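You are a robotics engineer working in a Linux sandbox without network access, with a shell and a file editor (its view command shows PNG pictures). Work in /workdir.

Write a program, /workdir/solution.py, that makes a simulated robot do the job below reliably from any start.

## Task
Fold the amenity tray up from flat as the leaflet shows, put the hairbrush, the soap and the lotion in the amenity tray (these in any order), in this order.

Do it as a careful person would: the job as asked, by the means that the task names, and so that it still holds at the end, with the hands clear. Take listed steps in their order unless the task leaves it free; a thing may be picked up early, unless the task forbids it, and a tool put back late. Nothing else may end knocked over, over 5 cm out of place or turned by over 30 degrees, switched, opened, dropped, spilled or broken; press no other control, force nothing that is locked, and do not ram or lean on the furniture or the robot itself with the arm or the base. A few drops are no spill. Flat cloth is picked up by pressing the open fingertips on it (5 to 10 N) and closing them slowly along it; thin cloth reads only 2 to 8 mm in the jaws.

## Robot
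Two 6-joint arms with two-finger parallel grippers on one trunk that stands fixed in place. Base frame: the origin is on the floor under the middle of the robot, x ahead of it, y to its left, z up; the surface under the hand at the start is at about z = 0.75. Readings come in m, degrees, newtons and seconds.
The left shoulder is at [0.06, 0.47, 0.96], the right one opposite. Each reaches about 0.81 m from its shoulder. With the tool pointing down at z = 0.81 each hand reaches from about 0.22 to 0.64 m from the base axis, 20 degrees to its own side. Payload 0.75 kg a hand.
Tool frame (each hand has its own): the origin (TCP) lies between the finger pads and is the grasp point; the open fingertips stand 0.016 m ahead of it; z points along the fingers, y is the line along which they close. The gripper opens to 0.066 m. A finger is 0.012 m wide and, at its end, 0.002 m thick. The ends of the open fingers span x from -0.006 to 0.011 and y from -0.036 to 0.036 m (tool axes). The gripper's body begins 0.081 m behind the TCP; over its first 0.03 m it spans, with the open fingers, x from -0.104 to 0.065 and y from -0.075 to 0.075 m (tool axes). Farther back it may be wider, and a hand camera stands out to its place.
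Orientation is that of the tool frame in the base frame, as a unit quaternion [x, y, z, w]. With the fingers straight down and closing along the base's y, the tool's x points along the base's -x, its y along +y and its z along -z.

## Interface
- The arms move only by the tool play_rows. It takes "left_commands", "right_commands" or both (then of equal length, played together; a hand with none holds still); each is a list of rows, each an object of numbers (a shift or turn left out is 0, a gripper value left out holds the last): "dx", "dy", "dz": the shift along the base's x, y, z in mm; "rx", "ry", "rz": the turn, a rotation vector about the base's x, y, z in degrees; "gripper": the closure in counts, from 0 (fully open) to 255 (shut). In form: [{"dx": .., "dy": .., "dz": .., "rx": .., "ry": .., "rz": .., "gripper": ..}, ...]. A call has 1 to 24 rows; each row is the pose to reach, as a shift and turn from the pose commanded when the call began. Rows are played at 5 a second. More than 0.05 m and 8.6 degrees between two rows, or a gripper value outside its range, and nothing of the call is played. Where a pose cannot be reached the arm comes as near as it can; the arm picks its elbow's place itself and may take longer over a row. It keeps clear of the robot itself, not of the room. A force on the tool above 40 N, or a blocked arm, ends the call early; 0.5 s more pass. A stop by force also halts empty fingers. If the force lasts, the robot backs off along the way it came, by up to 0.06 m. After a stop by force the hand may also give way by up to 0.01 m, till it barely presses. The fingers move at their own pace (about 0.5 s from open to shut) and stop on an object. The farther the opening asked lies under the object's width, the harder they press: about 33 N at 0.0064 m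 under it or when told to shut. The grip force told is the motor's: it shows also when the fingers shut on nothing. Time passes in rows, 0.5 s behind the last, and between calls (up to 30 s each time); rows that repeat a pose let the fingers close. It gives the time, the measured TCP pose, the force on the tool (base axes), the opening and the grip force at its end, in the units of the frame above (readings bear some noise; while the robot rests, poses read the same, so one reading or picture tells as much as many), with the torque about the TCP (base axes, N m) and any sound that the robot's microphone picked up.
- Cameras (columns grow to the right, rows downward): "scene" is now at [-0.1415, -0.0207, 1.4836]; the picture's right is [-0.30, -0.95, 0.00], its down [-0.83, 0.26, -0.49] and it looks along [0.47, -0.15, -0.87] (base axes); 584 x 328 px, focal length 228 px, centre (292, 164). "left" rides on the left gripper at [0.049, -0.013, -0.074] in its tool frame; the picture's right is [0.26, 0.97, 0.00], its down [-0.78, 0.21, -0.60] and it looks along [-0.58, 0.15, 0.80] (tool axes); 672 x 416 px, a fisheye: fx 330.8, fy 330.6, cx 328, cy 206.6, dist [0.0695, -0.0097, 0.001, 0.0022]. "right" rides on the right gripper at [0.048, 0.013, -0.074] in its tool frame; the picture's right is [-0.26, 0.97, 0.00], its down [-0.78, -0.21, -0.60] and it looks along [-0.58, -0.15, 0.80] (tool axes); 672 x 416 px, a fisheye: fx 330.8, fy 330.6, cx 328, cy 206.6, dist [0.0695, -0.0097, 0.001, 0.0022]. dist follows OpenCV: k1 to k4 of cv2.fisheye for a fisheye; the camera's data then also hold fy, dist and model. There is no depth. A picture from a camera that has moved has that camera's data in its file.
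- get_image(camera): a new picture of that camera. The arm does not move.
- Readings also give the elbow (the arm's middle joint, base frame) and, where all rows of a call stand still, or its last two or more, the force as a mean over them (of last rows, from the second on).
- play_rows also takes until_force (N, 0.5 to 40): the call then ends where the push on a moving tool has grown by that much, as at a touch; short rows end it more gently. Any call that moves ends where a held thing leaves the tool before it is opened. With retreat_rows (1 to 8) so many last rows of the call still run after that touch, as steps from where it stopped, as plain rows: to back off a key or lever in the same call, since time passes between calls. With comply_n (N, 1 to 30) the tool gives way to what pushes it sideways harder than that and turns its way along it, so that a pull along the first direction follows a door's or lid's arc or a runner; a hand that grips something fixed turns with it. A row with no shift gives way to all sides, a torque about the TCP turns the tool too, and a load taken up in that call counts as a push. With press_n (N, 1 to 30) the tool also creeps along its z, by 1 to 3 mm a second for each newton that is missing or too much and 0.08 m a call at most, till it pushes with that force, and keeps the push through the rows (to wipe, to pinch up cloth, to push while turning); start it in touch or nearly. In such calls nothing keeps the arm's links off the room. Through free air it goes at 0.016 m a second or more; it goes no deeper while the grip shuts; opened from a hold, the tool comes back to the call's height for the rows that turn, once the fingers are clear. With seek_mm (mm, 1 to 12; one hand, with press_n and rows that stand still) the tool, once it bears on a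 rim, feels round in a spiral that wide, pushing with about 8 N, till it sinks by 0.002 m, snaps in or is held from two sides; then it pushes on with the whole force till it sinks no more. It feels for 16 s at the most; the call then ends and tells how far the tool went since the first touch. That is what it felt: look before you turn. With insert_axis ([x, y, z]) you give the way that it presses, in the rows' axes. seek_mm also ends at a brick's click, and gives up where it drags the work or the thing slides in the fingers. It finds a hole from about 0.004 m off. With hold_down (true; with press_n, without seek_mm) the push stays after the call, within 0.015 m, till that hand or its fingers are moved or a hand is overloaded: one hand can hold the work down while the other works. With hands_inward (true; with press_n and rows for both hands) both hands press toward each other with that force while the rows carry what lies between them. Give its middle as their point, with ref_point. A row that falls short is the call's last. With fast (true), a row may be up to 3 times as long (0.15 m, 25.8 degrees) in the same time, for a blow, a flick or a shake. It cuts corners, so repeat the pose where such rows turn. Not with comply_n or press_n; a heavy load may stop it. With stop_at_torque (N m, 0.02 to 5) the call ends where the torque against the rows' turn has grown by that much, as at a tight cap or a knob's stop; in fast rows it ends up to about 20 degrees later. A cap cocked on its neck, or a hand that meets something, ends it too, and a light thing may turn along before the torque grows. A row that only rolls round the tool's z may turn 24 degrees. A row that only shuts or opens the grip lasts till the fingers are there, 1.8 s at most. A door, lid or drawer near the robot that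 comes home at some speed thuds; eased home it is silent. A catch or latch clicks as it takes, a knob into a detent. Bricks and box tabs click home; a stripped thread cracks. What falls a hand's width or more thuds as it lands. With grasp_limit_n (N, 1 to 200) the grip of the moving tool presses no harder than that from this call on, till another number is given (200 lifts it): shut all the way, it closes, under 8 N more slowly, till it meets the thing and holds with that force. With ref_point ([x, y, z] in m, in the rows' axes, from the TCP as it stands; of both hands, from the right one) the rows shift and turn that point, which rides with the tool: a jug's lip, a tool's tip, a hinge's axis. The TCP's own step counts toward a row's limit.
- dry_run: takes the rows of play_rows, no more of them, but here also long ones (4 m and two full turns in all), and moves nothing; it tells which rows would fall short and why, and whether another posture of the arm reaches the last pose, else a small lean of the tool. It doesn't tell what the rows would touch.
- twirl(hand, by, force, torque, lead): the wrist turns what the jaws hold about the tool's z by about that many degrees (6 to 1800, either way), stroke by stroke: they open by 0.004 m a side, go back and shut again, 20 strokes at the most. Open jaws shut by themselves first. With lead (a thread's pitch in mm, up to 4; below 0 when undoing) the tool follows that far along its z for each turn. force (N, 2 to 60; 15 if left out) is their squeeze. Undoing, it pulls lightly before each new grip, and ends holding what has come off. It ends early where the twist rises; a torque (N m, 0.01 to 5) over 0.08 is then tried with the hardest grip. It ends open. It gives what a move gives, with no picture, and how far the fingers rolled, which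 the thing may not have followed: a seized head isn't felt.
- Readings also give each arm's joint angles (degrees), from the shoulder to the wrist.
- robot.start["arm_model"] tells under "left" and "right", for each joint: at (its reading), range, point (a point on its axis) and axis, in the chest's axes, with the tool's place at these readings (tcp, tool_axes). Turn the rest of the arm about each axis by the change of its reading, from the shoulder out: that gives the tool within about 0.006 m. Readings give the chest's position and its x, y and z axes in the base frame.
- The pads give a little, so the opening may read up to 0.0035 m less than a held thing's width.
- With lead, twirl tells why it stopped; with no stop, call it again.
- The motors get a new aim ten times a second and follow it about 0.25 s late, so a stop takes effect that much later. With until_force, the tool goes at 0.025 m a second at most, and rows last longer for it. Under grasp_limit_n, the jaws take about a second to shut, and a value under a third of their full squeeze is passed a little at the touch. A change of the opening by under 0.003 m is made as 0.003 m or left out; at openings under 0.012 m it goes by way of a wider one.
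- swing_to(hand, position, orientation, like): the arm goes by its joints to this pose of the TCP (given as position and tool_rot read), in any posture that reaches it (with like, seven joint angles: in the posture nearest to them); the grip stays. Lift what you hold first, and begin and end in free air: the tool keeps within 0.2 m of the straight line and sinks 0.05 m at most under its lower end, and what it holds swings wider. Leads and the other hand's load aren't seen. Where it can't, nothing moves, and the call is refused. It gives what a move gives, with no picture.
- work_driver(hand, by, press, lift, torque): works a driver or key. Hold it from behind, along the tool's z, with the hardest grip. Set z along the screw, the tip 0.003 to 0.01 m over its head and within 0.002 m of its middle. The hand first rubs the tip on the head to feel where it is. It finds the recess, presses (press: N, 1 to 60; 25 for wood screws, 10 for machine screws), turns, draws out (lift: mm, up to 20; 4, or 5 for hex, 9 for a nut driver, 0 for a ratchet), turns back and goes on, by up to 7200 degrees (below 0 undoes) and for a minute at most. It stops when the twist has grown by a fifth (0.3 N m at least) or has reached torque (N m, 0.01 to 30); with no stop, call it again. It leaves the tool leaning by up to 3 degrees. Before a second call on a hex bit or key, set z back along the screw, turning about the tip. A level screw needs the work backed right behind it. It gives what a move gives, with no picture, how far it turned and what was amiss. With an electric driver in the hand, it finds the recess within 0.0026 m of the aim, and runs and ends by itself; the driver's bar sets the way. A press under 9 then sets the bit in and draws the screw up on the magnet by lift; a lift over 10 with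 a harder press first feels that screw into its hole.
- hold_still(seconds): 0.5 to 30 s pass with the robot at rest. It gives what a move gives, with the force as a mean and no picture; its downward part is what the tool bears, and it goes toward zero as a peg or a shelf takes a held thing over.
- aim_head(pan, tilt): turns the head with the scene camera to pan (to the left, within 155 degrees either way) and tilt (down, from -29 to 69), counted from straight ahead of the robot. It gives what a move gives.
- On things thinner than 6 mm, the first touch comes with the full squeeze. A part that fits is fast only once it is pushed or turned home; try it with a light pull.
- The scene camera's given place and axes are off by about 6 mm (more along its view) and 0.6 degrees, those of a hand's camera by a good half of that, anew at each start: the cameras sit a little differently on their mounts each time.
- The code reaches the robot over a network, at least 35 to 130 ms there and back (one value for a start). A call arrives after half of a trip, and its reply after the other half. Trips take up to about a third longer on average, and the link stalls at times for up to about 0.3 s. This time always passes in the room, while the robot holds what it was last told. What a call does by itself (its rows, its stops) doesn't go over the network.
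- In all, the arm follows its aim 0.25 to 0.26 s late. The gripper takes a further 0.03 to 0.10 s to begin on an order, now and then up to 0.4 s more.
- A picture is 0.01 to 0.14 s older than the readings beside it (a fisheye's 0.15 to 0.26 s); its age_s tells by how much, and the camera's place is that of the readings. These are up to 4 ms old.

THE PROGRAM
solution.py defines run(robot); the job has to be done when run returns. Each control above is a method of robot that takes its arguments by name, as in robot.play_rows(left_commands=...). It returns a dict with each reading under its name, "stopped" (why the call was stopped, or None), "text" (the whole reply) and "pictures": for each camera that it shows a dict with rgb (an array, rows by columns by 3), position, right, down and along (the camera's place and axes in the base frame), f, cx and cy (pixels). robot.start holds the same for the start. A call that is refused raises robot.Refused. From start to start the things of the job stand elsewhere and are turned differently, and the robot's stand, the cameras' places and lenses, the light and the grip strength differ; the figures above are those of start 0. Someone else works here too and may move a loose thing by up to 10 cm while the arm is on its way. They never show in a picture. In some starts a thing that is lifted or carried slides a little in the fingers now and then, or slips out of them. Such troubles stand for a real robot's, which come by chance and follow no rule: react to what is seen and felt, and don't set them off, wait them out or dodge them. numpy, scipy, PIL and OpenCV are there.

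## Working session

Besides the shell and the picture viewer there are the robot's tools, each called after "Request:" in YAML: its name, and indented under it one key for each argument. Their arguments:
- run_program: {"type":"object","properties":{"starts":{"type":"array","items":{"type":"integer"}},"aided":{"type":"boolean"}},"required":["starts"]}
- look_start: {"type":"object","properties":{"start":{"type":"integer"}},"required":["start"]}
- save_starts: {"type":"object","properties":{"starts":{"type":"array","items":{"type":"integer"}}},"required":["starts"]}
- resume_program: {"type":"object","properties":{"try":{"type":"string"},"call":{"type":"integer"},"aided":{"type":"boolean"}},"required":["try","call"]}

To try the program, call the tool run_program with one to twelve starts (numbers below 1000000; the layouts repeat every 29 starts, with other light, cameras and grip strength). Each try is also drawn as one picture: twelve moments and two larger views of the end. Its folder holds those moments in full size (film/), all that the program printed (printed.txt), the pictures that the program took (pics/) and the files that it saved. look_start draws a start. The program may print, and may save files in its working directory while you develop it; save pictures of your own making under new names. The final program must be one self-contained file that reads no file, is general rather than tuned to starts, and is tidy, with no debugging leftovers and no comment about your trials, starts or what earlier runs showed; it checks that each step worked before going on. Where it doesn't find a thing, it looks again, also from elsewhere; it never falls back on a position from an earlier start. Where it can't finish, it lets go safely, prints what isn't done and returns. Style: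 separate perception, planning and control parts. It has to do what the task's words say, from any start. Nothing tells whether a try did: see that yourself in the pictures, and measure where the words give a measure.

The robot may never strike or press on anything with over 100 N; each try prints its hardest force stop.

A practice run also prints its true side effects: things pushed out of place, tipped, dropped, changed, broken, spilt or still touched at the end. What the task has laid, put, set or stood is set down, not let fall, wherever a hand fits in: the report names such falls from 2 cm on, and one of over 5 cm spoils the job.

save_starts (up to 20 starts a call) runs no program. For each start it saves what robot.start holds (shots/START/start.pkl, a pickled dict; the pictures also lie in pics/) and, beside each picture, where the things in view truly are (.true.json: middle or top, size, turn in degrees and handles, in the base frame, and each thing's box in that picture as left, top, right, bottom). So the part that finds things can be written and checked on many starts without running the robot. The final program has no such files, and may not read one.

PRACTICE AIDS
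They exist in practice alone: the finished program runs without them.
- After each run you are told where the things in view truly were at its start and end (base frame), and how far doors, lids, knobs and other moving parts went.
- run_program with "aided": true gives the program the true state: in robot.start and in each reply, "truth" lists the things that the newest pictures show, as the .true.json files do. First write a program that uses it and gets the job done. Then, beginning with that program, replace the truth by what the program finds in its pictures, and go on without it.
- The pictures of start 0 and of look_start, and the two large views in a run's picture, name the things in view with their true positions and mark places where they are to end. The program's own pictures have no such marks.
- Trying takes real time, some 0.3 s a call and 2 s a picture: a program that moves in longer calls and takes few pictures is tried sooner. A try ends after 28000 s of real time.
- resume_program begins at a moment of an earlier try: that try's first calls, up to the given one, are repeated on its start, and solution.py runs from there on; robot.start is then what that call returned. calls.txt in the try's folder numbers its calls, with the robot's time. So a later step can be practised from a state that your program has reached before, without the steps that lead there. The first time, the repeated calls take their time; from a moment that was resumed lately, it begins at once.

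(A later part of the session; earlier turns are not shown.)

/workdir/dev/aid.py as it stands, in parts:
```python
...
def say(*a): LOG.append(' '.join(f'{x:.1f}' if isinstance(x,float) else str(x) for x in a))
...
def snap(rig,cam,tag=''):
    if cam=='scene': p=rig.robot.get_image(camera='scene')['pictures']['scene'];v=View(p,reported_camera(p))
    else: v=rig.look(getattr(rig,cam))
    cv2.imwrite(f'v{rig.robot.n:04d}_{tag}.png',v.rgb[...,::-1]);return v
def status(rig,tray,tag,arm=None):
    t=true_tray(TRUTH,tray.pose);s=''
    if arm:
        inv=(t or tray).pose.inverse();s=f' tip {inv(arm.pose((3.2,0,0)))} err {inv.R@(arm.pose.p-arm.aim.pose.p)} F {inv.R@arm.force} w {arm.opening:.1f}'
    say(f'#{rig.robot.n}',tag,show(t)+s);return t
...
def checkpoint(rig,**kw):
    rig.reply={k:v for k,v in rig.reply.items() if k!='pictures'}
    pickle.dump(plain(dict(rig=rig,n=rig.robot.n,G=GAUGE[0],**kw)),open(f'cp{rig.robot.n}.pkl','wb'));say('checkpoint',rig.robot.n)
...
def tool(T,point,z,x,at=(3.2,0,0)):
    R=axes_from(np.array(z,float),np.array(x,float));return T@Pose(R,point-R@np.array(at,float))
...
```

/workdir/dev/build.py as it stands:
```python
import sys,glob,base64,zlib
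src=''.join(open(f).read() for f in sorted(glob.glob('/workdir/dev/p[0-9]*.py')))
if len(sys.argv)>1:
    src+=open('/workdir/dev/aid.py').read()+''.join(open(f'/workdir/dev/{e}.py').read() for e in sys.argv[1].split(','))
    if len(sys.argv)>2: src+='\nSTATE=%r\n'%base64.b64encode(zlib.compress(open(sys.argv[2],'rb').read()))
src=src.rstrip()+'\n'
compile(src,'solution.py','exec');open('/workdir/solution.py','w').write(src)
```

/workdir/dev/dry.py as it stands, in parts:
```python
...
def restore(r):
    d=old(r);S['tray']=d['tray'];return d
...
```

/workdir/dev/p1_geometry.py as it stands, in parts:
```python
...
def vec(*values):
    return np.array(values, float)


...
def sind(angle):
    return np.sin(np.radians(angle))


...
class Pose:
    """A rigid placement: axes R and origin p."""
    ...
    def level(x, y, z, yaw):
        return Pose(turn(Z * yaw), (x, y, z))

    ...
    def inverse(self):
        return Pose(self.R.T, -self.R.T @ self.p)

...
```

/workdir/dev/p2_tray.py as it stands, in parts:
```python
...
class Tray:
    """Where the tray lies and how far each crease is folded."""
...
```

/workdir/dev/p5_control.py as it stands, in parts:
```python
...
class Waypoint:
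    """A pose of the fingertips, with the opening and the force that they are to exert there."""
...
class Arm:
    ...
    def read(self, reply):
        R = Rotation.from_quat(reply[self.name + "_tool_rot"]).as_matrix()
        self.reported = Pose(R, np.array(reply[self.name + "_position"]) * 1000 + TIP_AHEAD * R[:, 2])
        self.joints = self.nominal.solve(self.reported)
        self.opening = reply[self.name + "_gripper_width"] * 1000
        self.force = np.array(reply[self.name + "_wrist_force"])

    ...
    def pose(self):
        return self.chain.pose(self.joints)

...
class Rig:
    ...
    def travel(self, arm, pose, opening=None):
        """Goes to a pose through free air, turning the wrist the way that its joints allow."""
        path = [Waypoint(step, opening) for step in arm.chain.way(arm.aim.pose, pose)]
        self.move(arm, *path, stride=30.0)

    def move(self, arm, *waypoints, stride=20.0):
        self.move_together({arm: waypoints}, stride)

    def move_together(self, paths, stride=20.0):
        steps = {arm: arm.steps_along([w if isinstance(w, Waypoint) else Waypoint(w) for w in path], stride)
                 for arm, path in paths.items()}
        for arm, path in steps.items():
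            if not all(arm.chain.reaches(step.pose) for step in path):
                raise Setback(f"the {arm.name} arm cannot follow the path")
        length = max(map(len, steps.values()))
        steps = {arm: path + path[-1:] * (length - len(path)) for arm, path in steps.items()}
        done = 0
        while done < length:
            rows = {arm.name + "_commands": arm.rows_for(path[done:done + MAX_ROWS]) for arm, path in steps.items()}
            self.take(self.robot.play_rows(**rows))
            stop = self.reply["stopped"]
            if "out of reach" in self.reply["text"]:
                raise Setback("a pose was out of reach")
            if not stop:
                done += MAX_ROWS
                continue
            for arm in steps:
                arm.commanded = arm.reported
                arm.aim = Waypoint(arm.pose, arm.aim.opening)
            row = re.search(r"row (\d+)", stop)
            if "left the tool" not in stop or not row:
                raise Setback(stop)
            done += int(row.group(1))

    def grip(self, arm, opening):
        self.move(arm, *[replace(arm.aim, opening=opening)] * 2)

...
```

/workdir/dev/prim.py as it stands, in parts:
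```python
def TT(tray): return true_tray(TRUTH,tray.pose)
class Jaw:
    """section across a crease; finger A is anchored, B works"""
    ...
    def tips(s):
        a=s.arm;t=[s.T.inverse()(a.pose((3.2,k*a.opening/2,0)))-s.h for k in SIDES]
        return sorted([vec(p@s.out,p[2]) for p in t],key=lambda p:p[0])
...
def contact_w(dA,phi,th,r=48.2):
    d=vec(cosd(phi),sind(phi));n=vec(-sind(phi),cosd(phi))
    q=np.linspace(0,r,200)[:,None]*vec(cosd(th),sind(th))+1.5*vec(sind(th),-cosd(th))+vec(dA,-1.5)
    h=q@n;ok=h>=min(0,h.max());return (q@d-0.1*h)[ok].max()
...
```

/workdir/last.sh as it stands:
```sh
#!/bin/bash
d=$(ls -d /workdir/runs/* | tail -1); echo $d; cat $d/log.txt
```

```bash
cd /workdir; for r in 037 038 044 045; do echo == $r; cat runs/${r}_start22/log.txt | sed 's/ -(e[^)]*)//' | cut -c1-170; ls runs/${r}_start22/*.pkl; done; cat dev/x19.py dev/x18.py
```

```text
== 037
#261 shut [385.0 140.0 89.8 tilt 1] W 85,85 +(e 90,90 o 90,27,133) tip [90.9 -3.1 31.5] err [-3.6 -2.7  4.6] F [ 1.5  2.1 -1.2] w 15.1
13.3
#262 push 6 [384.2 140.2 89.9] W 86,85 +(e 90,90 o 91,32,131) tip [92.2 -3.4 29.4] err [-2.6 -2.5  5.4] F [0.9 0.6 5.5] w 13.7
#263 push 12 [384.2 140.1 89.9] W 86,85 +(e 90,90 o 91,36,130) tip [92.7 -3.4 29. ] err [-2.2 -2.5  5. ] F [ 0.4 -1.3 12.7] w 12.6
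#264 push 18 [384.2 140.2 89.9] W 86,85 +(e 90,90 o 91,41,128) tip [93.  -3.5 28.1] err [-1.8 -2.6  4.1] F [ 0.7 -0.9 12. ] w 11.5
#265 push 24 [384.2 140.1 89.9] W 86,85 +(e 90,90 o 91,47,126) tip [94.1 -3.5 27.4] err [-0.8 -2.6  3.4] F [ 0.6 -1.5 15.4] w 10.4
checkpoint 266
#268 open [385.5 143.3 89.5] W 86,85 +(e 88,88 o 82,30,104) tip [89.1 -4.3 34.4] err [-1.8 -2.8  7. ] F [-0.3 -1.2 -0.4] w 40.3
#271 up [385.5 142.7 89.3] W 86,85 +(e 85,83 o 52,23,76) tip [ 88.7  -5.5 112.7] err [-2.7 -4.3  5.4] F [ 0.1  1.6 -1.8] w 40.3
checkpoint 271
runs/037_start22/cp266.pkl
runs/037_start22/cp271.pkl
== 038
#269 loose [382.9 141.8 89.7] W 86,85 +(e 89,89 o 89,37,119) tip [91.2 -2.6 33.2] err [-2.1 -1.6  6.3] F [-1.  -1.5 -1.7] w 18.2
#270 z 20 [384.2 141.1 89.4] W 86,85 +(e 89,89 o 89,37,122) tip [91.4 -3.7 29. ] err [-2.6 -4.6  9. ] F [0.1 0.9 4.3] w 17.9
#271 z 14 [384.5 140.9 89.3] W 86,85 +(e 90,90 o 90,38,125) tip [91.1 -4.1 22.6] err [-3.2 -5.3  8.7] F [ 0.  -0.1  3.9] w 17.9
#272 z 10 [384.7 141.2 89.5] W 86,85 +(e 90,90 o 90,38,126) tip [90.8 -4.3 18.1] err [-3.2 -5.4  8.2] F [ 0.6 -0.4  3.9] w 17.9
#274 shut [383.5 138.3 89.8] W 86,86 +(e 90,90 o 91,52,124) tip [94.4 -4.1 18.3] err [-2.5 -3.5  6.4] F [-1.  -2.5 -2.3] w 10.1
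14.8
#275 push 6 [383.8 138.0 89.8] W 86,86 +(e 90,90 o 91,58,122) tip [94.8 -4.  17.2] err [-2.3 -3.7  7.3] F [ 0.7 -0.2  6.4] w 8.1
#276 push 12 [383.8 138.0 89.8] W 86,86 +(e 90,90 o 90,59,121) tip [94.8 -4.  17.1] err [-2.3 -3.7  7.2] F [ 1.1  0.2 13.2] w 8.1
#277 push 18 [383.9 137.9 89.8] W 86,86 +(e 90,90 o 90,59,120) tip [94.9 -4.  16.9] err [-2.3 -3.8  7. ] F [ 1.3  0.1 18.3] w 8.4
#278 push 24 [383.9 137.9 89.8] W 86,86 +(e 90,90 o 90,60,120) tip [94.8 -4.  16.8] err [-2.4 -3.8  6.9] F [ 0.3  0.1 23.2] w 8.4
checkpoint 279
#281 open [385.2 142.7 89.3] W 86,86 +(e 89,89 o 85,41,102) tip [87.9 -4.7 23.8] err [-2.2 -2.8  7. ] F [-0.6  0.4 -1.3] w 40.6
#284 up [385.8 144.8 89.2] W 86,86 +(e 85,84 o 52,32,76) tip [ 84.6  -6.6 103.4] err [-3.5 -5.4  6.6] F [-0.4  0.3 -2.4] w 40.3
checkpoint 284
runs/038_start22/cp279.pkl
runs/038_start22/cp284.pkl
== 044
#280 pinch [406.9 147.8 88.4] W 87,90 +(e 85,0 o 0,1,31) tip [123.4 -60.8  22.6] err [ 0.4 -1.4 -0.9] F [-0.5 -3.1  5.2] w 2.0
#282 ear 146 [406.7 148.2 88.6] W 87,83 +(e 85,138 o 0,1,31) tip [ 73.9 -44.2  24.1] err [ 2.5 -0.   0.6] F [3.7 3.9 3.1] w 3.6
#284 ear 95 [406.7 148.2 88.6] W 87,87 +(e 85,95 o 0,1,31) tip [ 92.6 -33.5  23.7] err [ 0.4 -1.4  0.2] F [-2.3 -4.8 -2.5] w 2.0
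#286 done [406.7 148.1 88.6] W 87,87 +(e 85,82 o 0,1,31) tip [ 92.2 -31.4  83.2] err [ 0.1  0.6 -0.3] F [ 0.2 -0.3 -2.5] w 24.9
checkpoint 286
#290 (165, 24, 45, 0) [406.7 148.2 88.6] W 87,87 +(e 85,82 o 1,7,54) tip [169.3  -2.   24.3] err [ 4.4 -2.   0.3] F [ 2.5 -2.4 -2.2] w 0.0
#291 (158, 47, 47, 4) [406.7 148.1 88.6] W 87,87 +(e 85,82 o 18,7,48) tip [162.3  -0.9  43.8] err [ 3.  -0.9 -1.7] F [ 1.2 -2.3 -2.4] w 3.1
#292 (135, 64, 47, 4) [406.7 148.1 88.5] W 87,87 +(e 85,82 o 39,9,52) tip [139.7  -1.   62.3] err [ 3.3 -1.2 -0.3] F [ 2.3  0.5 -2.2] w 3.4
#293 (114, 68, 41, 4) [406.6 148.2 88.6] W 87,87 +(e 85,85 o 57,9,55) tip [119.3  -1.4  67.9] err [ 3.8 -1.3  1.2] F [ 2.8  0.6 -0.7] w 3.4
checkpoint 293
#294 (99, 64, 35, 17) [406.6 148.1 88.6] W 87,87 +(e 87,87 o 68,12,64) tip [108.4  -1.5  62.9] err [ 2.4 -1.4  3.8] F [2.8 1.6 3.4] w 16.8
#295 (88, 57, 40, 20) [406.7 148.1 88.5] W 87,87 +(e 89,89 o 89,12,56) tip [88.8 -1.8 66.8] err [-6.9 -2.  16.3] F [ 0.7  6.3 23.8] w 16.2
#296 (84, 49, 46, 19) [406.7 148.0 88.5] W 87,87 +(e 90,90 o 90,90,18) tip [81.4 -2.2 58.2] err [-9.4 -2.3 16.1] F [ 0.2  3.2 22.8] w 15.7
  #297 stops so far: 1, the hardest at 47 N | stopped in row 3 (left hand): the force on the tool passed its limit at 47 N (the readings are from after the stop); the com
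Traceback (most recent call last):
  File "solution.py", line 778, in run
    try: experiment(Spy(robot))
         ~~~~~~~~~~^^^^^^^^^^^^
  File "solution.py", line 993, in experiment
    rig.move(L,Waypoint(rollpose(T,*r),r[3]),stride=6);status(rig,tray,str(r),L)
    ~~~~~~~~^^^^^^^^^^^^^^^^^^^^^^^^^^^^^^^^^^^^^^^^^^
  File "solution.py", line 669, in move
    self.move_together({arm: waypoints}, stride)
    ~~~~~~~~~~~~~~~~~~^^^^^^^^^^^^^^^^^^^^^^^^^^
  File "solution.py", line 694, in move_together
    raise Setback(stop)
<run_path>.Setback: stopped in row 3 (left hand): the force on the tool passed its limit at 47 N (the readings are from after the stop); the commanded pose is now the mea

runs/044_start22/cp286.pkl
runs/044_start22/cp293.pkl
== 045
#295 (99, 64, 35, 17) [406.6 148.1 88.6] W 87,87 +(e 87,87 o 68,12,64) tip [107.8  -1.3  63.3] err [ 1.8 -1.4  4.2] F [1.5 2.1 1.7] w 16.8
#296 (88, 57, 40, 20) [406.7 148.2 88.5] W 87,87 +(e 89,89 o 88,12,53) tip [90.2 -2.1 66.8] err [-5.4 -2.3 16.2] F [ 1.5  6.4 24.2] w 16.5
#297 (84, 49, 46, 19) [406.7 148.1 88.5] W 87,87 +(e 90,90 o 90,92,15) tip [81.2 -2.7 58. ] err [-9.5 -2.9 15.9] F [ 0.3  1.9 21.4] w 15.7
#298 (74, 58, 35, 17) [406.7 148.1 88.5] W 87,87 +(e 89,89 o 88,85,35) tip [80.6 -2.5 57.4] err [-0.4 -2.6  4.3] F [1.1 0.5 3. ] w 17.9
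#299 (68, 50, 5, 20) [406.7 148.1 88.5] W 87,87 +(e 90,90 o 90,88,52) tip [78.2 -2.2 50.6] err [ 0.3 -2.3  1.5] F [1.4 0.9 1. ] w 18.5
#300 (62, 46, -14, 28) [406.6 148.2 88.6] W 87,87 +(e 88,88 o 76,73,42) tip [76.7 -1.  50.1] err [ 1.  -1.   0.7] F [3.8 2.6 2.3] w 26.3
#301 (62, 46, -14, 43) [406.6 148.1 88.6] W 87,87 +(e 86,86 o 62,59,37) tip [84.3 -1.2 52.5] err [ 1.4 -1.1  1.3] F [-2.7 -3.3 -0.3] w 43.4
#302 (62, 36, 5, 41) [406.6 148.1 88.6] W 87,87 +(e 86,86 o 60,84,31) tip [83.1 -2.  52.8] err [ 0.6 -1.9 18.6] F [ 5.7  8.3 23.1] w 41.7
  #303 stops so far: 1, the hardest at 54 N | stopped in row 2 (left hand): the force on the tool passed its limit at 54 N (the readings are from after the stop); the com
Traceback (most recent call last):
  File "solution.py", line 778, in run
    try: experiment(Spy(robot))
         ~~~~~~~~~~^^^^^^^^^^^^
  File "solution.py", line 991, in experiment
    rig.move(L,Waypoint(rollpose(T,*r),r[3]),stride=6);status(rig,tray,str(r),L)
    ~~~~~~~~^^^^^^^^^^^^^^^^^^^^^^^^^^^^^^^^^^^^^^^^^^
  File "solution.py", line 669, in move
    self.move_together({arm: waypoints}, stride)
    ~~~~~~~~~~~~~~~~~~^^^^^^^^^^^^^^^^^^^^^^^^^^
  File "solution.py", line 694, in move_together
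    raise Setback(stop)
<run_path>.Setback: stopped in row 2 (left hand): the force on the tool passed its limit at 54 N (the readings are from after the stop); the commanded pose is now the mea

def experiment(robot):
    d=restore(robot);rig,tray=d['rig'],d['tray'];L,R=rig.left,rig.right
    snap(rig,'left');T=TT(tray).pose
    rig.move(L,Waypoint(rollpose(T,90,27,0,10),0));rig.grip(L,17);status(rig,tray,'loose',L)
    for z in (20,14,10):
        rig.move(L,Waypoint(rollpose(T,86.5,z,0,17),17),stride=4);status(rig,tray,f'z {z}',L)
    rig.move(L,Waypoint(rollpose(T,90,12,0,10),0));rig.grip(L,0);status(rig,tray,'shut',L);say(rig.reply['left_grasp_force'])
    for N in(6,12,18,24): rig.move(L,Waypoint(rollpose(T,90,10,0,10),0,-N*Z),stride=5);status(rig,tray,f'push {N}',L)
    snap(rig,'left');checkpoint(rig,tray=tray)
    rig.move(L,Waypoint(L.pose,0));rig.grip(L,40);status(rig,tray,'open',L);snap(rig,'left');rig.move(L,L.aim.pose.shifted(Z*80));snap(rig,'left');status(rig,tray,'up',L);checkpoint(rig,tray=tray)
def experiment(robot):
    d=restore(robot);rig,tray=d['rig'],d['tray'];L,R=rig.left,rig.right
    snap(rig,'left');T=TT(tray).pose
    rig.grip(L,0);status(rig,tray,'shut',L);say(rig.reply['left_grasp_force'])
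    for N in(6,12,18,24): rig.move(L,Waypoint(rollpose(T,90,24,0,10),0,-N*Z),stride=5);status(rig,tray,f'push {N}',L)
    snap(rig,'left');checkpoint(rig,tray=tray)
    rig.move(L,Waypoint(L.pose,0));rig.grip(L,40);status(rig,tray,'open',L);snap(rig,'left');rig.move(L,L.aim.pose.shifted(Z*80));snap(rig,'left');status(rig,tray,'up',L);checkpoint(rig,tray=tray)ls: cannot access 'runs/045_start22/*.pkl': No such file or directory
```

```bash
cd /workdir; cat > dev/x27.py <<'EOF'
def experiment(robot):
    d=restore(robot);rig,tray=d['rig'],d['tray'];L,R=rig.left,rig.right
    snap(rig,'left');T=TT(tray).pose
    P=lambda z,x=95:tool(T,vec(x,0,z),-Z,Y)
    rig.move(L,Waypoint(P(14),0));status(rig,tray,'unload',L)
    for w in (9,12,15):
        rig.grip(L,w);status(rig,tray,f'w {w}',L)
    for z in (10,6,2):
        rig.move(L,Waypoint(P(z),15),stride=4);status(rig,tray,f'z {z}',L)
    for w in (12,9,6,0):
        rig.grip(L,w);status(rig,tray,f'w {w}',L)
    snap(rig,'left')
    for k in range(2):
        rig.grip(L,16);rig.move(L,Waypoint(P(16),16),stride=4);status(rig,tray,'up',L);rig.grip(L,10);status(rig,tray,'w10',L)
        rig.move(L,Waypoint(P(2),10),stride=4);status(rig,tray,'down',L)
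    rig.grip(L,40);status(rig,tray,'open',L)
EOF
python3 dev/build.py prim,x27 runs/038_start22/cp279.pkl
```

```text
(no output)
```

Request:
resume_program:
  try: "038_start22"
  call: 279
  aided: true

```text
start 22: the program ran to its end; ended at 626 s after 22 calls; force stops 0; side effects: amenity right side is still touched; amenity right roll is still touched; amenity right inner is still touched; picture: runs/047_start22/film.png
truly, at the start (base frame, m): amenity tray middle [0.337, 0.013, 0.751], turned 85.0 degrees; hairbrush middle [0.303, -0.313, 0.768], turned -116.0 degrees; amenity tray inside top [0.333, 0.013, 0.753], turned 85.0 degrees; soap middle [0.395, -0.314, 0.769], turned -116.0 degrees; lotion middle [0.355, -0.394, 0.795], turned -116.0 degrees; amenity tray front wall middle [0.42, 0.006, 0.751], turned to -0.0 degrees (shut 90.0, open 0.0); amenity tray back wall middle [0.255, 0.02, 0.751], turned to -0.0 degrees (shut 90.0, open 0.0); amenity tray right outer wall middle [0.347, 0.135, 0.751], turned to 0.0 degrees (shut 90.0, open 0.0); amenity tray left outer wall middle [0.328, -0.109, 0.751], turned to 0.0 degrees (shut 90.0, open 0.0); amenity tray right front ear middle [0.429, 0.127, 0.751], turned to 0.0 degrees (shut 90.0, open 0.0); amenity tray right wall top middle [0.349, 0.162, 0.751], turned to -0.0 degrees (shut 90.0, open 0.0); amenity tray left front ear middle [0.409, -0.114, 0.751], turned to -0.0 degrees (shut 90.0, open 0.0); amenity tray right back ear middle [0.266, 0.14, 0.751], turned to -0.0 degrees (shut 90.0, open 0.0); amenity tray left wall top middle [0.325, -0.136, 0.751], turned to -0.0 degrees (shut 90.0, open 0.0); amenity tray left back ear middle [0.246, -0.101, 0.751], turned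 to 0.0 degrees (shut 90.0, open 0.0); toiletries board middle [0.346, -0.334, 0.754], turned -116.0 degrees
truly, at the end (base frame, m): amenity tray middle [0.384, 0.145, 0.752], turned 90.0 degrees; hairbrush middle [0.303, -0.313, 0.768], turned -116.0 degrees; amenity tray inside top [0.38, 0.145, 0.753], turned 90.0 degrees; soap middle [0.395, -0.314, 0.769], turned -116.0 degrees; lotion middle [0.355, -0.394, 0.795], turned -116.0 degrees; amenity tray right outer wall middle [0.384, 0.249, 0.776], turned to 76.6 degrees (shut 90.0, open 0.0); amenity tray right inner wall middle [0.384, 0.233, 0.797], turned to 111.3 degrees (shut 90.0, open 0.0); amenity tray right front ear middle [0.419, 0.241, 0.776], turned to 87.7 degrees (shut 90.0, open 0.0); amenity tray right wall top middle [0.384, 0.255, 0.802], turned to 13.0 degrees (shut 90.0, open 0.0); amenity tray right back ear middle [0.35, 0.241, 0.776], turned to 87.8 degrees (shut 90.0, open 0.0); amenity tray left outer wall middle [0.383, 0.023, 0.752], turned to 0.3 degrees (shut 90.0, open 0.0); amenity tray back wall middle [0.323, 0.146, 0.776], turned to 86.6 degrees (shut 90.0, open 0.0); amenity tray front wall middle [0.444, 0.145, 0.776], turned to 86.1 degrees (shut 90.0, open 0.0); amenity tray left back ear middle [0.305, 0.032, 0.773], turned to -43.3 degrees (shut 90.0, open 0.0); amenity tray left wall top middle [0.382, -0.004, 0.752], turned to 0.2 degrees (shut 90.0, open 0.0); amenity tray left front ear middle [0.457, 0.028, 0.773], turned to -31.6 degrees (shut 90.0, open 0.0)
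truly, parts that move: amenity tray front wall turns from 90 (shut) to 0 (open) degrees: -0 at the start, -0 to 155.6 on the way, 86.1 at the end; amenity tray back wall turns from 90 (shut) to 0 (open) degrees: -0 at the start, -0 to 162.6 on the way, 86.6 at the end; amenity tray right outer wall turns from 90 (shut) to 0 (open) degrees: 0 at the start, -0.2 to 90.6 on the way, 76.6 at the end; amenity tray left outer wall turns from 90 (shut) to 0 (open) degrees: 0 at the start, 0 to 2.7 on the way, 0.3 at the end; amenity tray right front ear turns from 90 (shut) to 0 (open) degrees: 0 at the start, -62.4 to 140 on the way, 87.7 at the end; amenity tray right wall top turns from 90 (shut) to 0 (open) degrees: -0 at the start, -0 to 60 on the way, 13 at the end; amenity tray left front ear turns from 90 (shut) to 0 (open) degrees: -0 at the start, -62.4 to -0 on the way, -31.6 at the end; amenity tray right back ear turns from 90 (shut) to 0 (open) degrees: -0 at the start, -78.8 to 142.6 on the way, 87.8 at the end
```

```bash
cd /workdir; ./last.sh | sed 's/ -(e[^)]*)//' | cut -c1-200
```

```text
/workdir/runs/047_start22
#281 unload [383.0 138.1 89.8] W 86,86 +(e 90,90 o 90,60,119) tip [94.9 -3.7 18.5] err [ 0.1 -2.9  4.6] F [ 1.   0.7 -4.3] w 8.4
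#282 w 9 [384.6 136.5 89.3 tilt 1] W 86,86 +(e 90,90 o 90,53,123) tip [94.  -3.9 21.1] err [-2.5 -5.4  7.2] F [ 0.  -1.6 -2.3] w 10.1
#283 w 12 [384.1 136.2 89.7 tilt 1] W 86,86 +(e 90,90 o 90,51,123) tip [93.6 -4.3 21.8] err [-3.1 -4.7  7.8] F [-0.5  0.8 -2.1] w 11.8
#284 w 15 [385.8 136.6 89.6] W 86,86 +(e 90,90 o 90,48,119) tip [92.1 -3.9 22.5] err [-4.2 -6.2  8.5] F [-0.2 -0.5 -0.1] w 15.4
#285 z 10 [386.2 136.2 89.5] W 86,86 +(e 90,90 o 90,48,120) tip [92.  -4.  20.4] err [-4.7 -6.9 10.5] F [ 0.1 -0.5  3.5] w 15.7
#286 z 6 [385.8 137.3 89.6] W 86,86 +(e 90,90 o 90,48,121) tip [91.9 -3.5 15.1] err [-3.7 -5.8  9.2] F [ 0.2 -0.6  3.6] w 15.7
#287 z 2 [385.6 138.4 89.5] W 86,86 +(e 90,90 o 90,48,122) tip [92.1 -2.8 10.2] err [-2.4 -4.9  8.3] F [0.7 0.1 3.3] w 15.7
  #288 stopped in row 2 (left hand): the held thing left the tool; the commanded pose is now the measured one
#288 w 12 [385.5 136.2 89.8] W 86,86 +(e 90,90 o 90,53,122) tip [93.4 -3.1  9.1] err [0. 0. 0.] F [-0.4  0.3  0.4] w 12.0
#289 w 9 [385.1 135.7 89.8] W 86,86 +(e 90,90 o 90,54,122) tip [94.  -3.3  9.1] err [ 0.2  0.2 -0. ] F [ 0.5 -0.5 -1.6] w 10.6
#290 w 6 [385.2 135.2 89.9] W 86,86 +(e 90,90 o 91,58,121) tip [94.9 -2.9  9.2] err [0.5 0.5 0.1] F [-0.5 -1.2 -2.1] w 8.7
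#291 w 0 [385.3 135.2 89.9] W 86,86 +(e 90,90 o 90,60,120) tip [94.9 -3.1  9.4] err [0.5 0.4 0.3] F [-0.1  0.2 -0.7] w 8.7
#294 up [384.7 139.2 90.2 tilt 2] W 86,86 +(e 90,90 o 90,50,119) tip [91.9 -2.  21.3] err [-1.9 -2.1  5.3] F [-1.7 -1.7 -3.2] w 16.0
  #295 stopped in row 2 (left hand): the held thing left the tool; the commanded pose is now the measured one
#295 w10 [384.9 137.9 90.2 tilt 2] W 86,86 +(e 90,90 o 91,57,122) tip [94.9 -2.2 21.5] err [0. 0. 0.] F [ 0.7 -0.6 -1.6] w 8.7
#296 down [385.1 137.2 89.8] W 86,86 +(e 90,90 o 90,56,121) tip [94.2 -2.8 10.4] err [-1.6 -4.   8.5] F [2.5 1.4 5.2] w 11.2
#298 up [384.5 139.1 89.8 tilt 2] W 86,86 +(e 90,90 o 90,48,121) tip [91.7 -2.8 20.7] err [-2.1 -3.4  4.7] F [ 0.9  1.  -4.3] w 16.5
#299 w10 [385.1 138.2 89.7 tilt 3] W 86,86 +(e 90,90 o 91,52,123) tip [94.  -2.7 21.2] err [-0.7 -4.1  5.3] F [ 1.  -0.8 -3.8] w 11.2
  #300 stopped in row 4 (left hand): the held thing left the tool; the commanded pose is now the measured one
#300 down [385.9 135.3 89.6 tilt 1] W 87,86 +(e 90,90 o 91,58,121) tip [94.7 -2.3 12.1] err [0. 0. 0.] F [-0.3 -0.6  2.1] w 8.4
#301 open [385.5 143.2 89.8] W 87,86 +(e 88,88 o 77,13,111) tip [87.1 -2.8 12. ] err [ 0.3  0.2 -0.1] F [ 0.4  0.5 -0.9] w 37.5
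```

```bash
cd /workdir; for r in 041 042 043; do echo == $r; cat runs/${r}_start22/log.txt | sed 's/ -(e[^)]*)//' | cut -c1-150; done; cat dev/x22.py
```

```text
== 041
  shut ang -0.0 0.1 0.1 A [0.8 4.4] B [56.4  1.7] w 55.7 G 3.3 N 36 F [ 2.3  0.3 31.1] [0.8 3.  0.2] 0
  th 11 phi 7 w 55.7 ang -0.1 5.4 5.5 A [2.1 4.3] B [55.2 10.7] w 53.5 G 8.8 N 41 F [ 5.7  6.5 32. ] [0.8 3.  0.2] 0
  th 21 phi 17 w 55.3 ang -0.1 10.5 11.1 A [2.  4.4] B [52.7 19.5] w 52.9 G 8.0 N 38 F [ 6.   8.1 33.8] [0.8 3.  0.2] 0
  th 32 phi 27 w 54.8 ang -0.1 14.0 18.8 A [1.8 5. ] B [48.8 28.2] w 52.4 G 7.1 N 27 F [ 5.8  8.  28.1] [0.8 3.  0.2] 0
  th 42 phi 37 w 54.3 ang -0.1 12.2 32.7 A [1.6 5.4] B [42.8 35.8] w 51.2 G 4.3 N 24 F [ 6.6  8.1 26.7] [0.8 3.  0.2] 0
  th 52 phi 47 w 53.7 ang -2.3 1.3 58.4 A [1.3 5.2] B [34.8 40.5] w 48.7 G 18.8 N 24 F [ 3.9  6.7 27.4] [0.7 2.9 0.1] 0
  th 58 phi 52 w 53.4 ang -2.3 1.4 64.2 A [1.  5.4] B [30.6 43. ] w 47.9 G 17.3 N 24 F [ 6.8  8.7 26.8] [ 0.3  2.6 -0. ] 0
  open ang -1.9 1.4 31.0 A [-2.3  5.5] B [38.4 57.7] w 66.1 G 0.1 N 0 F [-3.8 -2.5 -3.5] [-0.6 -0.5 -0.7] 0
  back ang -0.0 1.4 31.0 A [-2.1  6.7] B [64.   6.9] w 66.1 G 0.0 N 0 F [-1.8 -3.2 -1.4] [-1.4 -4.1 -0.6] 0
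#251 off [407.4 147.1 88.2] W 93,90 +(e -34,-45 o -0,1,31)
checkpoint 251
== 042
try -3 -3 5 38
  touch ang 0.2 0.1 0.1 A [-5.4  4.5] B [56.7  1.7] w 62.2 G 0.7 N 20 F [ 4.5  5.1 22.8] slid -0.0
  shut ang -0.0 0.1 0.1 A [-4.3  4.1] B [55.   1.6] w 59.4 G 4.8 N 38 F [ 5.9  4.5 35. ] slid 1.6
  th 8 phi 7 w 59.7 ang -0.1 5.8 5.1 A [-4.6  4.3] B [52.5 10.8] w 57.4 G 1.8 N 38 F [ 3.6  5.1 30.1] slid 1.9
  th 14 phi 12 w 59.4 ang -0.1 8.7 8.0 A [-4.7  4.2] B [51.3 15.7] w 57.1 G 0.6 N 38 F [ 4.9  7.7 32.2] slid 1.9
try -3 -1 5 38
  touch ang -0.0 0.4 0.0 A [-6.   4.5] B [56.6  1.5] w 62.7 G 0.8 N 20 F [ 3.6  4.2 21.5] slid 0.0
  shut ang -0.1 0.7 0.0 A [-5.8  3.9] B [53.3  2.7] w 59.1 G 4.0 N 38 F [ 4.5  5.8 31.1] slid 0.0
  th 10 phi 9 w 59.3 ang -0.1 6.4 6.2 A [-6.   4.4] B [52.1 13.1] w 58.8 G 5.4 N 38 F [ 3.7  6.5 29.8] slid 0.0
  th 16 phi 14 w 59.1 ang -0.1 9.4 9.1 A [-6.1  4.2] B [50.5 17.7] w 58.2 G 4.2 N 38 F [ 4.8  6.3 31.9] slid 0.0
try -2 0 5 38
  touch ang -0.0 0.3 -0.2 A [-9.4  4.2] B [54.1  1.7] w 63.6 G 1.9 N 20 F [ 2.8  5.3 20.5] slid 0.0
  shut ang -0.1 1.8 1.0 A [-9.3  4.1] B [52.9  4. ] w 62.2 G 10.5 N 38 F [ 4.6  5.7 31.2] slid 0.0
  th 12 phi 10 w 62.3 ang -0.1 7.5 7.6 A [-9.4  4.2] B [51.4 14.4] w 61.6 G 9.5 N 38 F [ 4.3  8.8 33.1] slid 0.0
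  th 15 phi 12 w 62.2 ang -0.1 9.0 9.2 A [-9.2  4.3] B [51.1 17.1] w 61.6 G 8.4 N 38 F [ 4.6  7.1 31.2] slid 0.0
try -2 -1 6.5 38
  touch ang -0.0 0.8 -0.1 A [-10.5   4.2] B [53.3  1.9] w 63.8 G 1.7 N 20 F [ 3.7  5.2 21.5] slid 0.1
  shut ang -0.1 1.5 0.4 A [-10.2   4. ] B [53.1  2.7] w 63.3 G 16.0 N 38 F [ 5.1  6.2 32.1] slid 0.1
  th 11 phi 9 w 63.4 ang -0.1 7.1 7.6 A [-10.2   4.3] B [51.9 13.5] w 62.7 G 14.4 N 38 F [ 4.1  6.5 31.3] slid 0.1
  th 17 phi 14 w 63.1 ang -0.1 10.2 11.2 A [-10.2   4.3] B [50.3 19. ] w 62.2 G 12.0 N 38 F [ 4.9  8.2 33.6] slid 0.1
try -2 -1 5 28
  touch ang -0.0 0.6 -0.5 A [-10.5   4.1] B [53.   1.6] w 63.6 G 2.9 N 20 F [ 3.4  5.1 20.6] slid 0.4
  shut ang -0.1 1.1 0.3 A [-10.3   4.1] B [53.   2.8] w 63.3 G 12.6 N 28 F [ 4.4  6.3 27.3] slid 0.3
  th 11 phi 9 w 63.4 ang -0.1 7.1 7.2 A [-10.2   4.2] B [51.7 13.6] w 62.7 G 11.6 N 28 F [ 3.4  5.8 25.7] slid 0.3
  th 17 phi 14 w 63.1 ang -0.1 10.0 10.5 A [-10.3   4.6] B [50.2 19.1] w 62.2 G 10.0 N 28 F [ 4.3  6.4 25.4] slid 0.3
== 043
#258 held [407.8 147.9 88.0] W 93,90 +(e -34,nan o 0,1,31) tip [-43.6   0.3   4.1] err [2.2 0.1 1.1] F [ 1.  -0.7 15.8] w 0.0
#261 pinch [407.5 147.9 88.1] W 88,90 +(e -1,nan o 0,1,31) tip [124.2  58.4  22.8] err [ 1.1 -0.4 -0.7] F [-0.3 -0.9  5.2] w 2.2
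#263 ear 146 [407.5 147.9 88.1] W 85,90 +(e 142,nan o 0,1,31) tip [71.9 41.5 24. ] err [ 0.  -1.9  0.3] F [-4.  -3.3 -1.1] w 2.5
#265 ear 95 [406.9 148.1 88.4] W 87,90 +(e 95,-45 o 0,1,31) tip [92.4 29.5 24.2] err [-0.1 -0.6  0.2] F [-2.6 -4.7 -3.8] w 2.0
#267 done [406.9 148.1 88.4] W 87,90 +(e 85,nan o 0,1,31) tip [93.2 31.  82.6] err [ 0.6 -0.2 -1.4] F [-0.3  1.8 -1.6] w 24.9
#270 pinch [407.1 147.9 88.2] W 87,82 +(e 85,-46 o 0,1,31) tip [123.2 -58.2  23.2] err [-0.   0.8 -0.3] F [ 1.4 -0.2  1.2] w 0.0
#272 ear 146 [407.1 147.9 88.2] W 87,82 +(e 85,-46 o 0,1,31) tip [ 71.8 -42.9  23.1] err [-0.3  0.5 -0.6] F [1.8 3.6 0.8] w 0.0
#274 ear 95 [407.1 147.9 88.2] W 87,82 +(e 85,-45 o 0,1,31) tip [ 91.2 -31.2  24.2] err [-1.5 -0.1  0.3] F [-1.7 -1.9 -1. ] w 0.0
#276 done [407.1 147.9 88.2] W 87,82 +(e 85,-45 o 0,1,31) tip [ 92.9 -31.8  83.1] err [ 0.1  0.3 -0.9] F [ 0.6  0.6 -1.9] w 24.9
checkpoint 276
#279 under [407.1 147.9 88.2] W 87,82 +(e 85,-45 o -0,1,32) tip [186.8  -2.1   8.6] err [ 1.9 -2.1  2.6] F [ 2.  -2.  -0.6] w 0.0
#280 (10, 0, 50, 17, 45, 0, 1.5) [407.1 148.0 88.2] W 87,82 +(e 85,-45 o 5,7,52) tip [165.4  -1.2  23.8] err [ 1.9 -1.2  0.2] F [ 2.  -2.9 -1.8] w 0.0
#281 (25, 0, 42, 14, 45, 0, 1.5) [407.0 148.0 88.3] W 87,82 +(e 85,-45 o 15,7,49) tip [160.2  -1.1  34.3] err [ 3.9 -0.9 -1.3] F [ 2.4 -1.8 -3.4] w 0.
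#282 (45, 0, 38, 13, 45, 0, 1.5) [407.1 147.9 88.3] W 87,82 +(e 85,-45 o 32,8,51) tip [146.7  -0.8  50.7] err [ 5.1 -0.7 -0.9] F [ 2.  -1.8 -2.3] w 0.
#283 (65, 0, 37, 12, 42, 4, 1.5) [407.1 148.0 88.2] W 87,82 +(e 85,-45 o 56,8,48) tip [126.2  -2.3  61.6] err [ 2.8 -2.4  1. ] F [ 2.6  1.2 -0.8] w 3.
#284 (80, 0, 36, 12, 38, 12, 1.5) [407.1 147.9 88.3] W 87,82 +(e 87,-45 o 72,7,47) tip [112.5  -2.7  64.5] err [ 2.2 -2.6  2.4] F [ 3.6  1.9 -1. ] w 1
checkpoint 284
#285 (90, 0, 38, 12, 34, 20, 2) [407.1 147.9 88.2] W 87,82 +(e 89,-45 o 83,7,48) tip [103.1  -2.   63.1] err [ 1.1 -2.   3.1] F [1.3 0.  0.7] w 20.2
#286 (90, 15, 52, 12, 30, 26, 5) [407.1 148.0 88.2] W 87,82 +(e 89,-46 o 85,12,65) tip [99.  -1.9 56.6] err [ 0.1 -1.9  1.8] F [2.2 3.9 6.3] w 26.3
#287 (90, 30, 52, 12, 28, 26, 5) [407.1 147.9 88.2] W 87,82 +(e 89,-46 o 85,14,78) tip [97.5 -2.1 53.6] err [ 1.6 -2.1  1.7] F [1.3 1.7 5.3] w 26.0
#288 (90, 45, 52, 13, 26, 27, 5) [407.1 148.0 88.2] W 87,82 +(e 89,-46 o 86,14,100) tip [96.6 -2.1 47.9] err [ 3.6 -2.1 -0.2] F [2.6 1.7 5. ] w 26.0
#289 (90, 60, 52, 14, 25, 27, 5) [407.1 147.9 88.2] W 87,82 +(e 89,-46 o 84,12,109) tip [92.4 -0.6 43. ] err [ 1.4 -0.6 -0.4] F [1.4 2.2 4.2] w 26.0
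#290 (90, 75, 52, 16, 23, 26, 4) [407.1 147.9 88.3] W 87,82 +(e 89,-46 o 83,12,120) tip [91.2 -0.1 37.2] err [ 1.3 -0.1 -0.5] F [2.4 3.  3.7] w 26.0
#291 (90, 90, 58, 21, 18, 24, 4) [407.1 148.0 88.2] W 87,82 +(e 89,-46 o 86,11,127) tip [89.5 -1.4 32.5] err [-0.9 -1.4  3.7] F [ 2.2  4.7 11.5] w 25.
checkpoint 291
#292 (90, 90, 70, 27, 11, 21, 3) [406.9 147.9 88.3] W 87,81 +(e 89,-46 o 88,15,130) tip [89.4 -2.2 30.2] err [-1.7 -1.8  7.6] F [ 4.4  7.5 16.7] w 22.
#293 (90, 90, 80, 33, 5, 16, 3) [406.8 148.0 88.2 tilt 1] W 87,79 +(e 90,-47 o 91,34,132) tip [92.2 -3.  22.5] err [ 0.2 -2.7  5.9] F [ 3.5  6.1 13.8]
#294 (90, 90, 90, 38, 0, 10, 3) [406.9 148.1 88.3 tilt 1] W 88,79 +(e 90,-47 o 91,50,125) tip [93.7 -3.7 16.5] err [-1.  -3.4  5. ] F [ 2.3  1.8 10.4]
checkpoint 294
#296 shut [406.7 148.1 88.4 tilt 1] W 88,79 +(e 90,-47 o 91,56,123) tip [95.4 -4.  14.2] err [ 0.6 -3.4  2.8] F [1.2 0.8 5.2] w 8.1
#298 open [406.8 148.3 88.4] W 88,82 +(e 89,-48 o 88,40,114) tip [93.3 -3.8 14.4] err [-1.2 -3.1  3. ] F [-1.7 -0.  -0.1] w 40.6
#300 up [405.5 149.0 89.3] W 88,83 +(e 85,-45 o 52,28,72) tip [93.1 -3.1 91.4] err [-0.8  0.2 -0.1] F [-0.2  0.5 -2.1] w 40.3
checkpoint 300
def flap(rig,tray,phi0,phi1,sq,N,phimax,r=53.5):
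    L=rig.left;T=TT(tray).pose;J=Jaw(L,T,X*146.3,X,Y);dA=10
    W=lambda phi,w,cmd,hh=0:Waypoint(J.pose(dA,phi,w,hh),cmd,-J.N*Z)
    def rep(tag):
        t=TT(tray);A,B=J.tips();s=(T.inverse()@t.pose).p[0];say(f'  {tag} ang',t.folds['outer',1],t.folds['top',1],t.folds['inner',1],'A',A-(s,0),'B',B-(s,0),f'w {L.opening:.1f} G',rig.reply['left_grasp_force'],f'N {J.N:.0f} F',J.T.R.T@L.force,'slid',s)
    say('try',phi0,phi1,sq,N)
    rig.travel(L,J.pose(dA,phi0,66,30),66);rig.move(L,W(phi0,66,66,8));rig.move(L,W(phi0,66,66),stride=3);J.N=20;rig.move(L,W(phi0,66,66),stride=10)
    w=r+dA-1;dA-=0;rig.move(L,W(phi0,w,w));rep('touch');J.N=N;rig.move(L,W(phi1,w,w),stride=8);rig.move(L,W(phi1,w-1,w-sq));rep('shut')
    dA=L.opening-r+0.7;cmd=w-sq;e=-dA*sind(phi1);pts=[];p=phi1
    while p<phimax:
        p+=2.5;a=p+np.degrees(np.arcsin((e+dA*sind(p))/r));pts.append((a,p))
    for i in range(0,len(pts),4):
        rows=[]
        for a,p in pts[i:i+4]:
            J.N=np.interp(p,[14,30],[N,24]);w=contact_w(dA,p,a,r)-0.5;rows.append(W(p,w,min(cmd,w-3.5)))
        rig.move(L,*rows);rep(f'th {a:.0f} phi {p:.0f} w {w:.1f}')
    J.N=14;rig.move(L,W(p,L.opening+1,L.opening+1),stride=30);J.N=0;rig.move(L,W(p,66,66,2),W(0,66,66,3),W(0,66,66,30))
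def experiment(robot):
    d=restore(robot);rig,tray=d['rig'],d['tray'];L,R=rig.left,rig.right
    tray=Tray(tray.pose@Pose.level(0,0,0,180));snap(rig,'left')
    for v in ((-3,-3,5,38),(-3,-1,5,38),(-2,0,5,38),(-2,-1,6.5,38),(-2,-1,5,28)):
        flap(rig,tray,*v,12);snap(rig,'left')
```

```bash
cd /workdir; python3 - <<'EOF'
s=open('dev/p5_control.py').read()
s=s.replace('''    def move(self, arm, *waypoints, stride=20.0):
        self.move_together({arm: waypoints}, stride)

    def move_together(self, paths, stride=20.0):''','''    def move(self, arm, *waypoints, stride=20.0, **options):
        self.move_together({arm: waypoints}, stride, **options)

    def move_together(self, paths, stride=20.0, **options):''').replace("self.robot.play_rows(**rows))","self.robot.play_rows(**rows, **options))")
open('dev/p5_control.py','w').write(s)
EOF
cat > dev/x28.py <<'EOF'
def flap(rig,tray,sq,N,phimax,lim,phi0=-2,phi1=-1,r=53.5):
    L=rig.left;T=TT(tray).pose;J=Jaw(L,T,X*146.3,X,Y);dA=10
    W=lambda phi,w,cmd,hh=0:Waypoint(J.pose(dA,phi,w,hh),cmd,-J.N*Z)
    def rep(tag):
        t=TT(tray);A,B=J.tips();s=(T.inverse()@t.pose).p[0];say(f'  {tag} ang',t.folds['outer',1],t.folds['top',1],t.folds['inner',1],'A',A-(s,0),'B',B-(s,0),f'w {L.opening:.1f} G',rig.reply['left_grasp_force'],f'N {J.N:.0f} F',J.T.R.T@L.force,'slid',s)
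    say('try',sq,N,phimax,lim)
    rig.travel(L,J.pose(dA,phi0,66,30),66);rig.move(L,W(phi0,66,66,8));rig.move(L,W(phi0,66,66),stride=3);J.N=20;rig.move(L,W(phi0,66,66),stride=10)
    w=r+dA-1;rig.move(L,W(phi0,w,w));J.N=N;rig.move(L,W(phi1,w,w),stride=8);rig.move(L,W(phi1,w-1,w-sq),grasp_limit_n=lim);rep('shut')
    dA=L.opening-r+0.7;cmd=w-sq;e=-dA*sind(phi1);pts=[];p=phi1
    while p<phimax:
        p+=2.5;a=p+np.degrees(np.arcsin((e+dA*sind(p))/r));pts.append((a,p))
    for i in range(0,len(pts),3):
        rows=[]
        for a,p in pts[i:i+3]:
            J.N=np.interp(p,[14,30],[N,24]);w=contact_w(dA,p,a,r)-0.5;rows.append(W(p,w,cmd))
        rig.move(L,*rows);rep(f'th {a:.0f} phi {p:.0f} w {w:.1f}')
    J.N=14;rig.move(L,W(p,L.opening+1,L.opening+1),stride=30,grasp_limit_n=200);J.N=0;rig.move(L,W(p,66,66,2),W(0,66,66,3),W(0,66,66,30));rep('off')
def experiment(robot):
    d=restore(robot);rig,tray=d['rig'],d['tray'];L,R=rig.left,rig.right
    tray=Tray(tray.pose@Pose.level(0,0,0,180));snap(rig,'left')
    flap(rig,tray,8,28,14,4);flap(rig,tray,8,28,14,6);flap(rig,tray,8,28,14,9)
    flap(rig,tray,8,28,36,6);snap(rig,'left');status(rig,tray,'off');checkpoint(rig,tray=tray)
EOF
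python3 dev/build.py prim,x28 runs/040_start22/cp231.pkl
```

```text
(no output)
```

Request:
resume_program:
  try: "040_start22"
  call: 231
  aided: true

```text
start 22: the program ran to its end; ended at 582 s after 50 calls; force stops 0; side effects: none; picture: runs/048_start22/film.png
truly, at the start (base frame, m): amenity tray middle [0.337, 0.013, 0.751], turned 85.0 degrees; hairbrush middle [0.303, -0.313, 0.768], turned -116.0 degrees; amenity tray inside top [0.333, 0.013, 0.753], turned 85.0 degrees; soap middle [0.395, -0.314, 0.769], turned -116.0 degrees; lotion middle [0.355, -0.394, 0.795], turned -116.0 degrees; amenity tray front wall middle [0.42, 0.006, 0.751], turned to -0.0 degrees (shut 90.0, open 0.0); amenity tray back wall middle [0.255, 0.02, 0.751], turned to -0.0 degrees (shut 90.0, open 0.0); amenity tray right outer wall middle [0.347, 0.135, 0.751], turned to 0.0 degrees (shut 90.0, open 0.0); amenity tray left outer wall middle [0.328, -0.109, 0.751], turned to 0.0 degrees (shut 90.0, open 0.0); amenity tray right front ear middle [0.429, 0.127, 0.751], turned to 0.0 degrees (shut 90.0, open 0.0); amenity tray right wall top middle [0.349, 0.162, 0.751], turned to -0.0 degrees (shut 90.0, open 0.0); amenity tray left front ear middle [0.409, -0.114, 0.751], turned to -0.0 degrees (shut 90.0, open 0.0); amenity tray right back ear middle [0.266, 0.14, 0.751], turned to -0.0 degrees (shut 90.0, open 0.0); amenity tray left wall top middle [0.325, -0.136, 0.751], turned to -0.0 degrees (shut 90.0, open 0.0); amenity tray left back ear middle [0.246, -0.101, 0.751], turned to 0.0 degrees (shut 90.0, open 0.0); toiletries board middle [0.346, -0.334, 0.754], turned -116.0 degrees
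truly, at the end (base frame, m): amenity tray middle [0.407, 0.153, 0.752], turned -92.0 degrees; hairbrush middle [0.303, -0.313, 0.768], turned -116.0 degrees; amenity tray inside top [0.411, 0.152, 0.753], turned -92.0 degrees; soap middle [0.395, -0.314, 0.769], turned -116.0 degrees; lotion middle [0.355, -0.394, 0.795], turned -116.0 degrees; amenity tray left inner wall middle [0.413, 0.328, 0.759], turned to 17.7 degrees (shut 90.0, open 0.0); amenity tray left wall top middle [0.412, 0.302, 0.752], turned to 0.4 degrees (shut 90.0, open 0.0); amenity tray left outer wall middle [0.411, 0.275, 0.752], turned to -0.0 degrees (shut 90.0, open 0.0); amenity tray left front ear middle [0.339, 0.271, 0.775], turned to -34.5 degrees (shut 90.0, open 0.0); amenity tray left back ear middle [0.488, 0.263, 0.774], turned to -45.1 degrees (shut 90.0, open 0.0); amenity tray back wall middle [0.467, 0.151, 0.776], turned to 89.9 degrees (shut 90.0, open 0.0); amenity tray front wall middle [0.35, 0.154, 0.776], turned to 92.9 degrees (shut 90.0, open 0.0); left desk drawer middle [0.416, 0.235, 0.628], slid to 0.0 (shut 0.0, open 0.36); toiletries board middle [0.346, -0.334, 0.754], turned -116.0 degrees; amenity tray right back ear middle [0.481, 0.037, 0.774], turned to -45.1 degrees (shut 90.0, open 0.0); amenity tray right outer wall middle [0.404, 0.03, 0.752], turned to 0.2 degrees (shut 90.0, open 0.0)
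truly, parts that move: amenity tray front wall turns from 90 (shut) to 0 (open) degrees: -0 at the start, -0 to 92.9 on the way, 92.9 at the end; amenity tray back wall turns from 90 (shut) to 0 (open) degrees: -0 at the start, -0 to 89.9 on the way, 89.9 at the end; amenity tray right outer wall turns from 90 (shut) to 0 (open) degrees: 0 at the start, 0 to 0.2 on the way, 0.2 at the end; amenity tray left outer wall turns from 90 (shut) to 0 (open) degrees: 0 at the start, -0.1 to 0.4 on the way, -0 at the end; amenity tray right front ear turns from 90 (shut) to 0 (open) degrees: 0 at the start, -34.5 to 0 on the way, -34.5 at the end; amenity tray right wall top turns from 90 (shut) to 0 (open) degrees: -0 at the start, -0 to -0 on the way, 0 at the end; amenity tray left front ear turns from 90 (shut) to 0 (open) degrees: -0 at the start, -34.5 to -0 on the way, -34.5 at the end; amenity tray right back ear turns from 90 (shut) to 0 (open) degrees: -0 at the start, -45.1 to -0 on the way, -45.1 at the end
```

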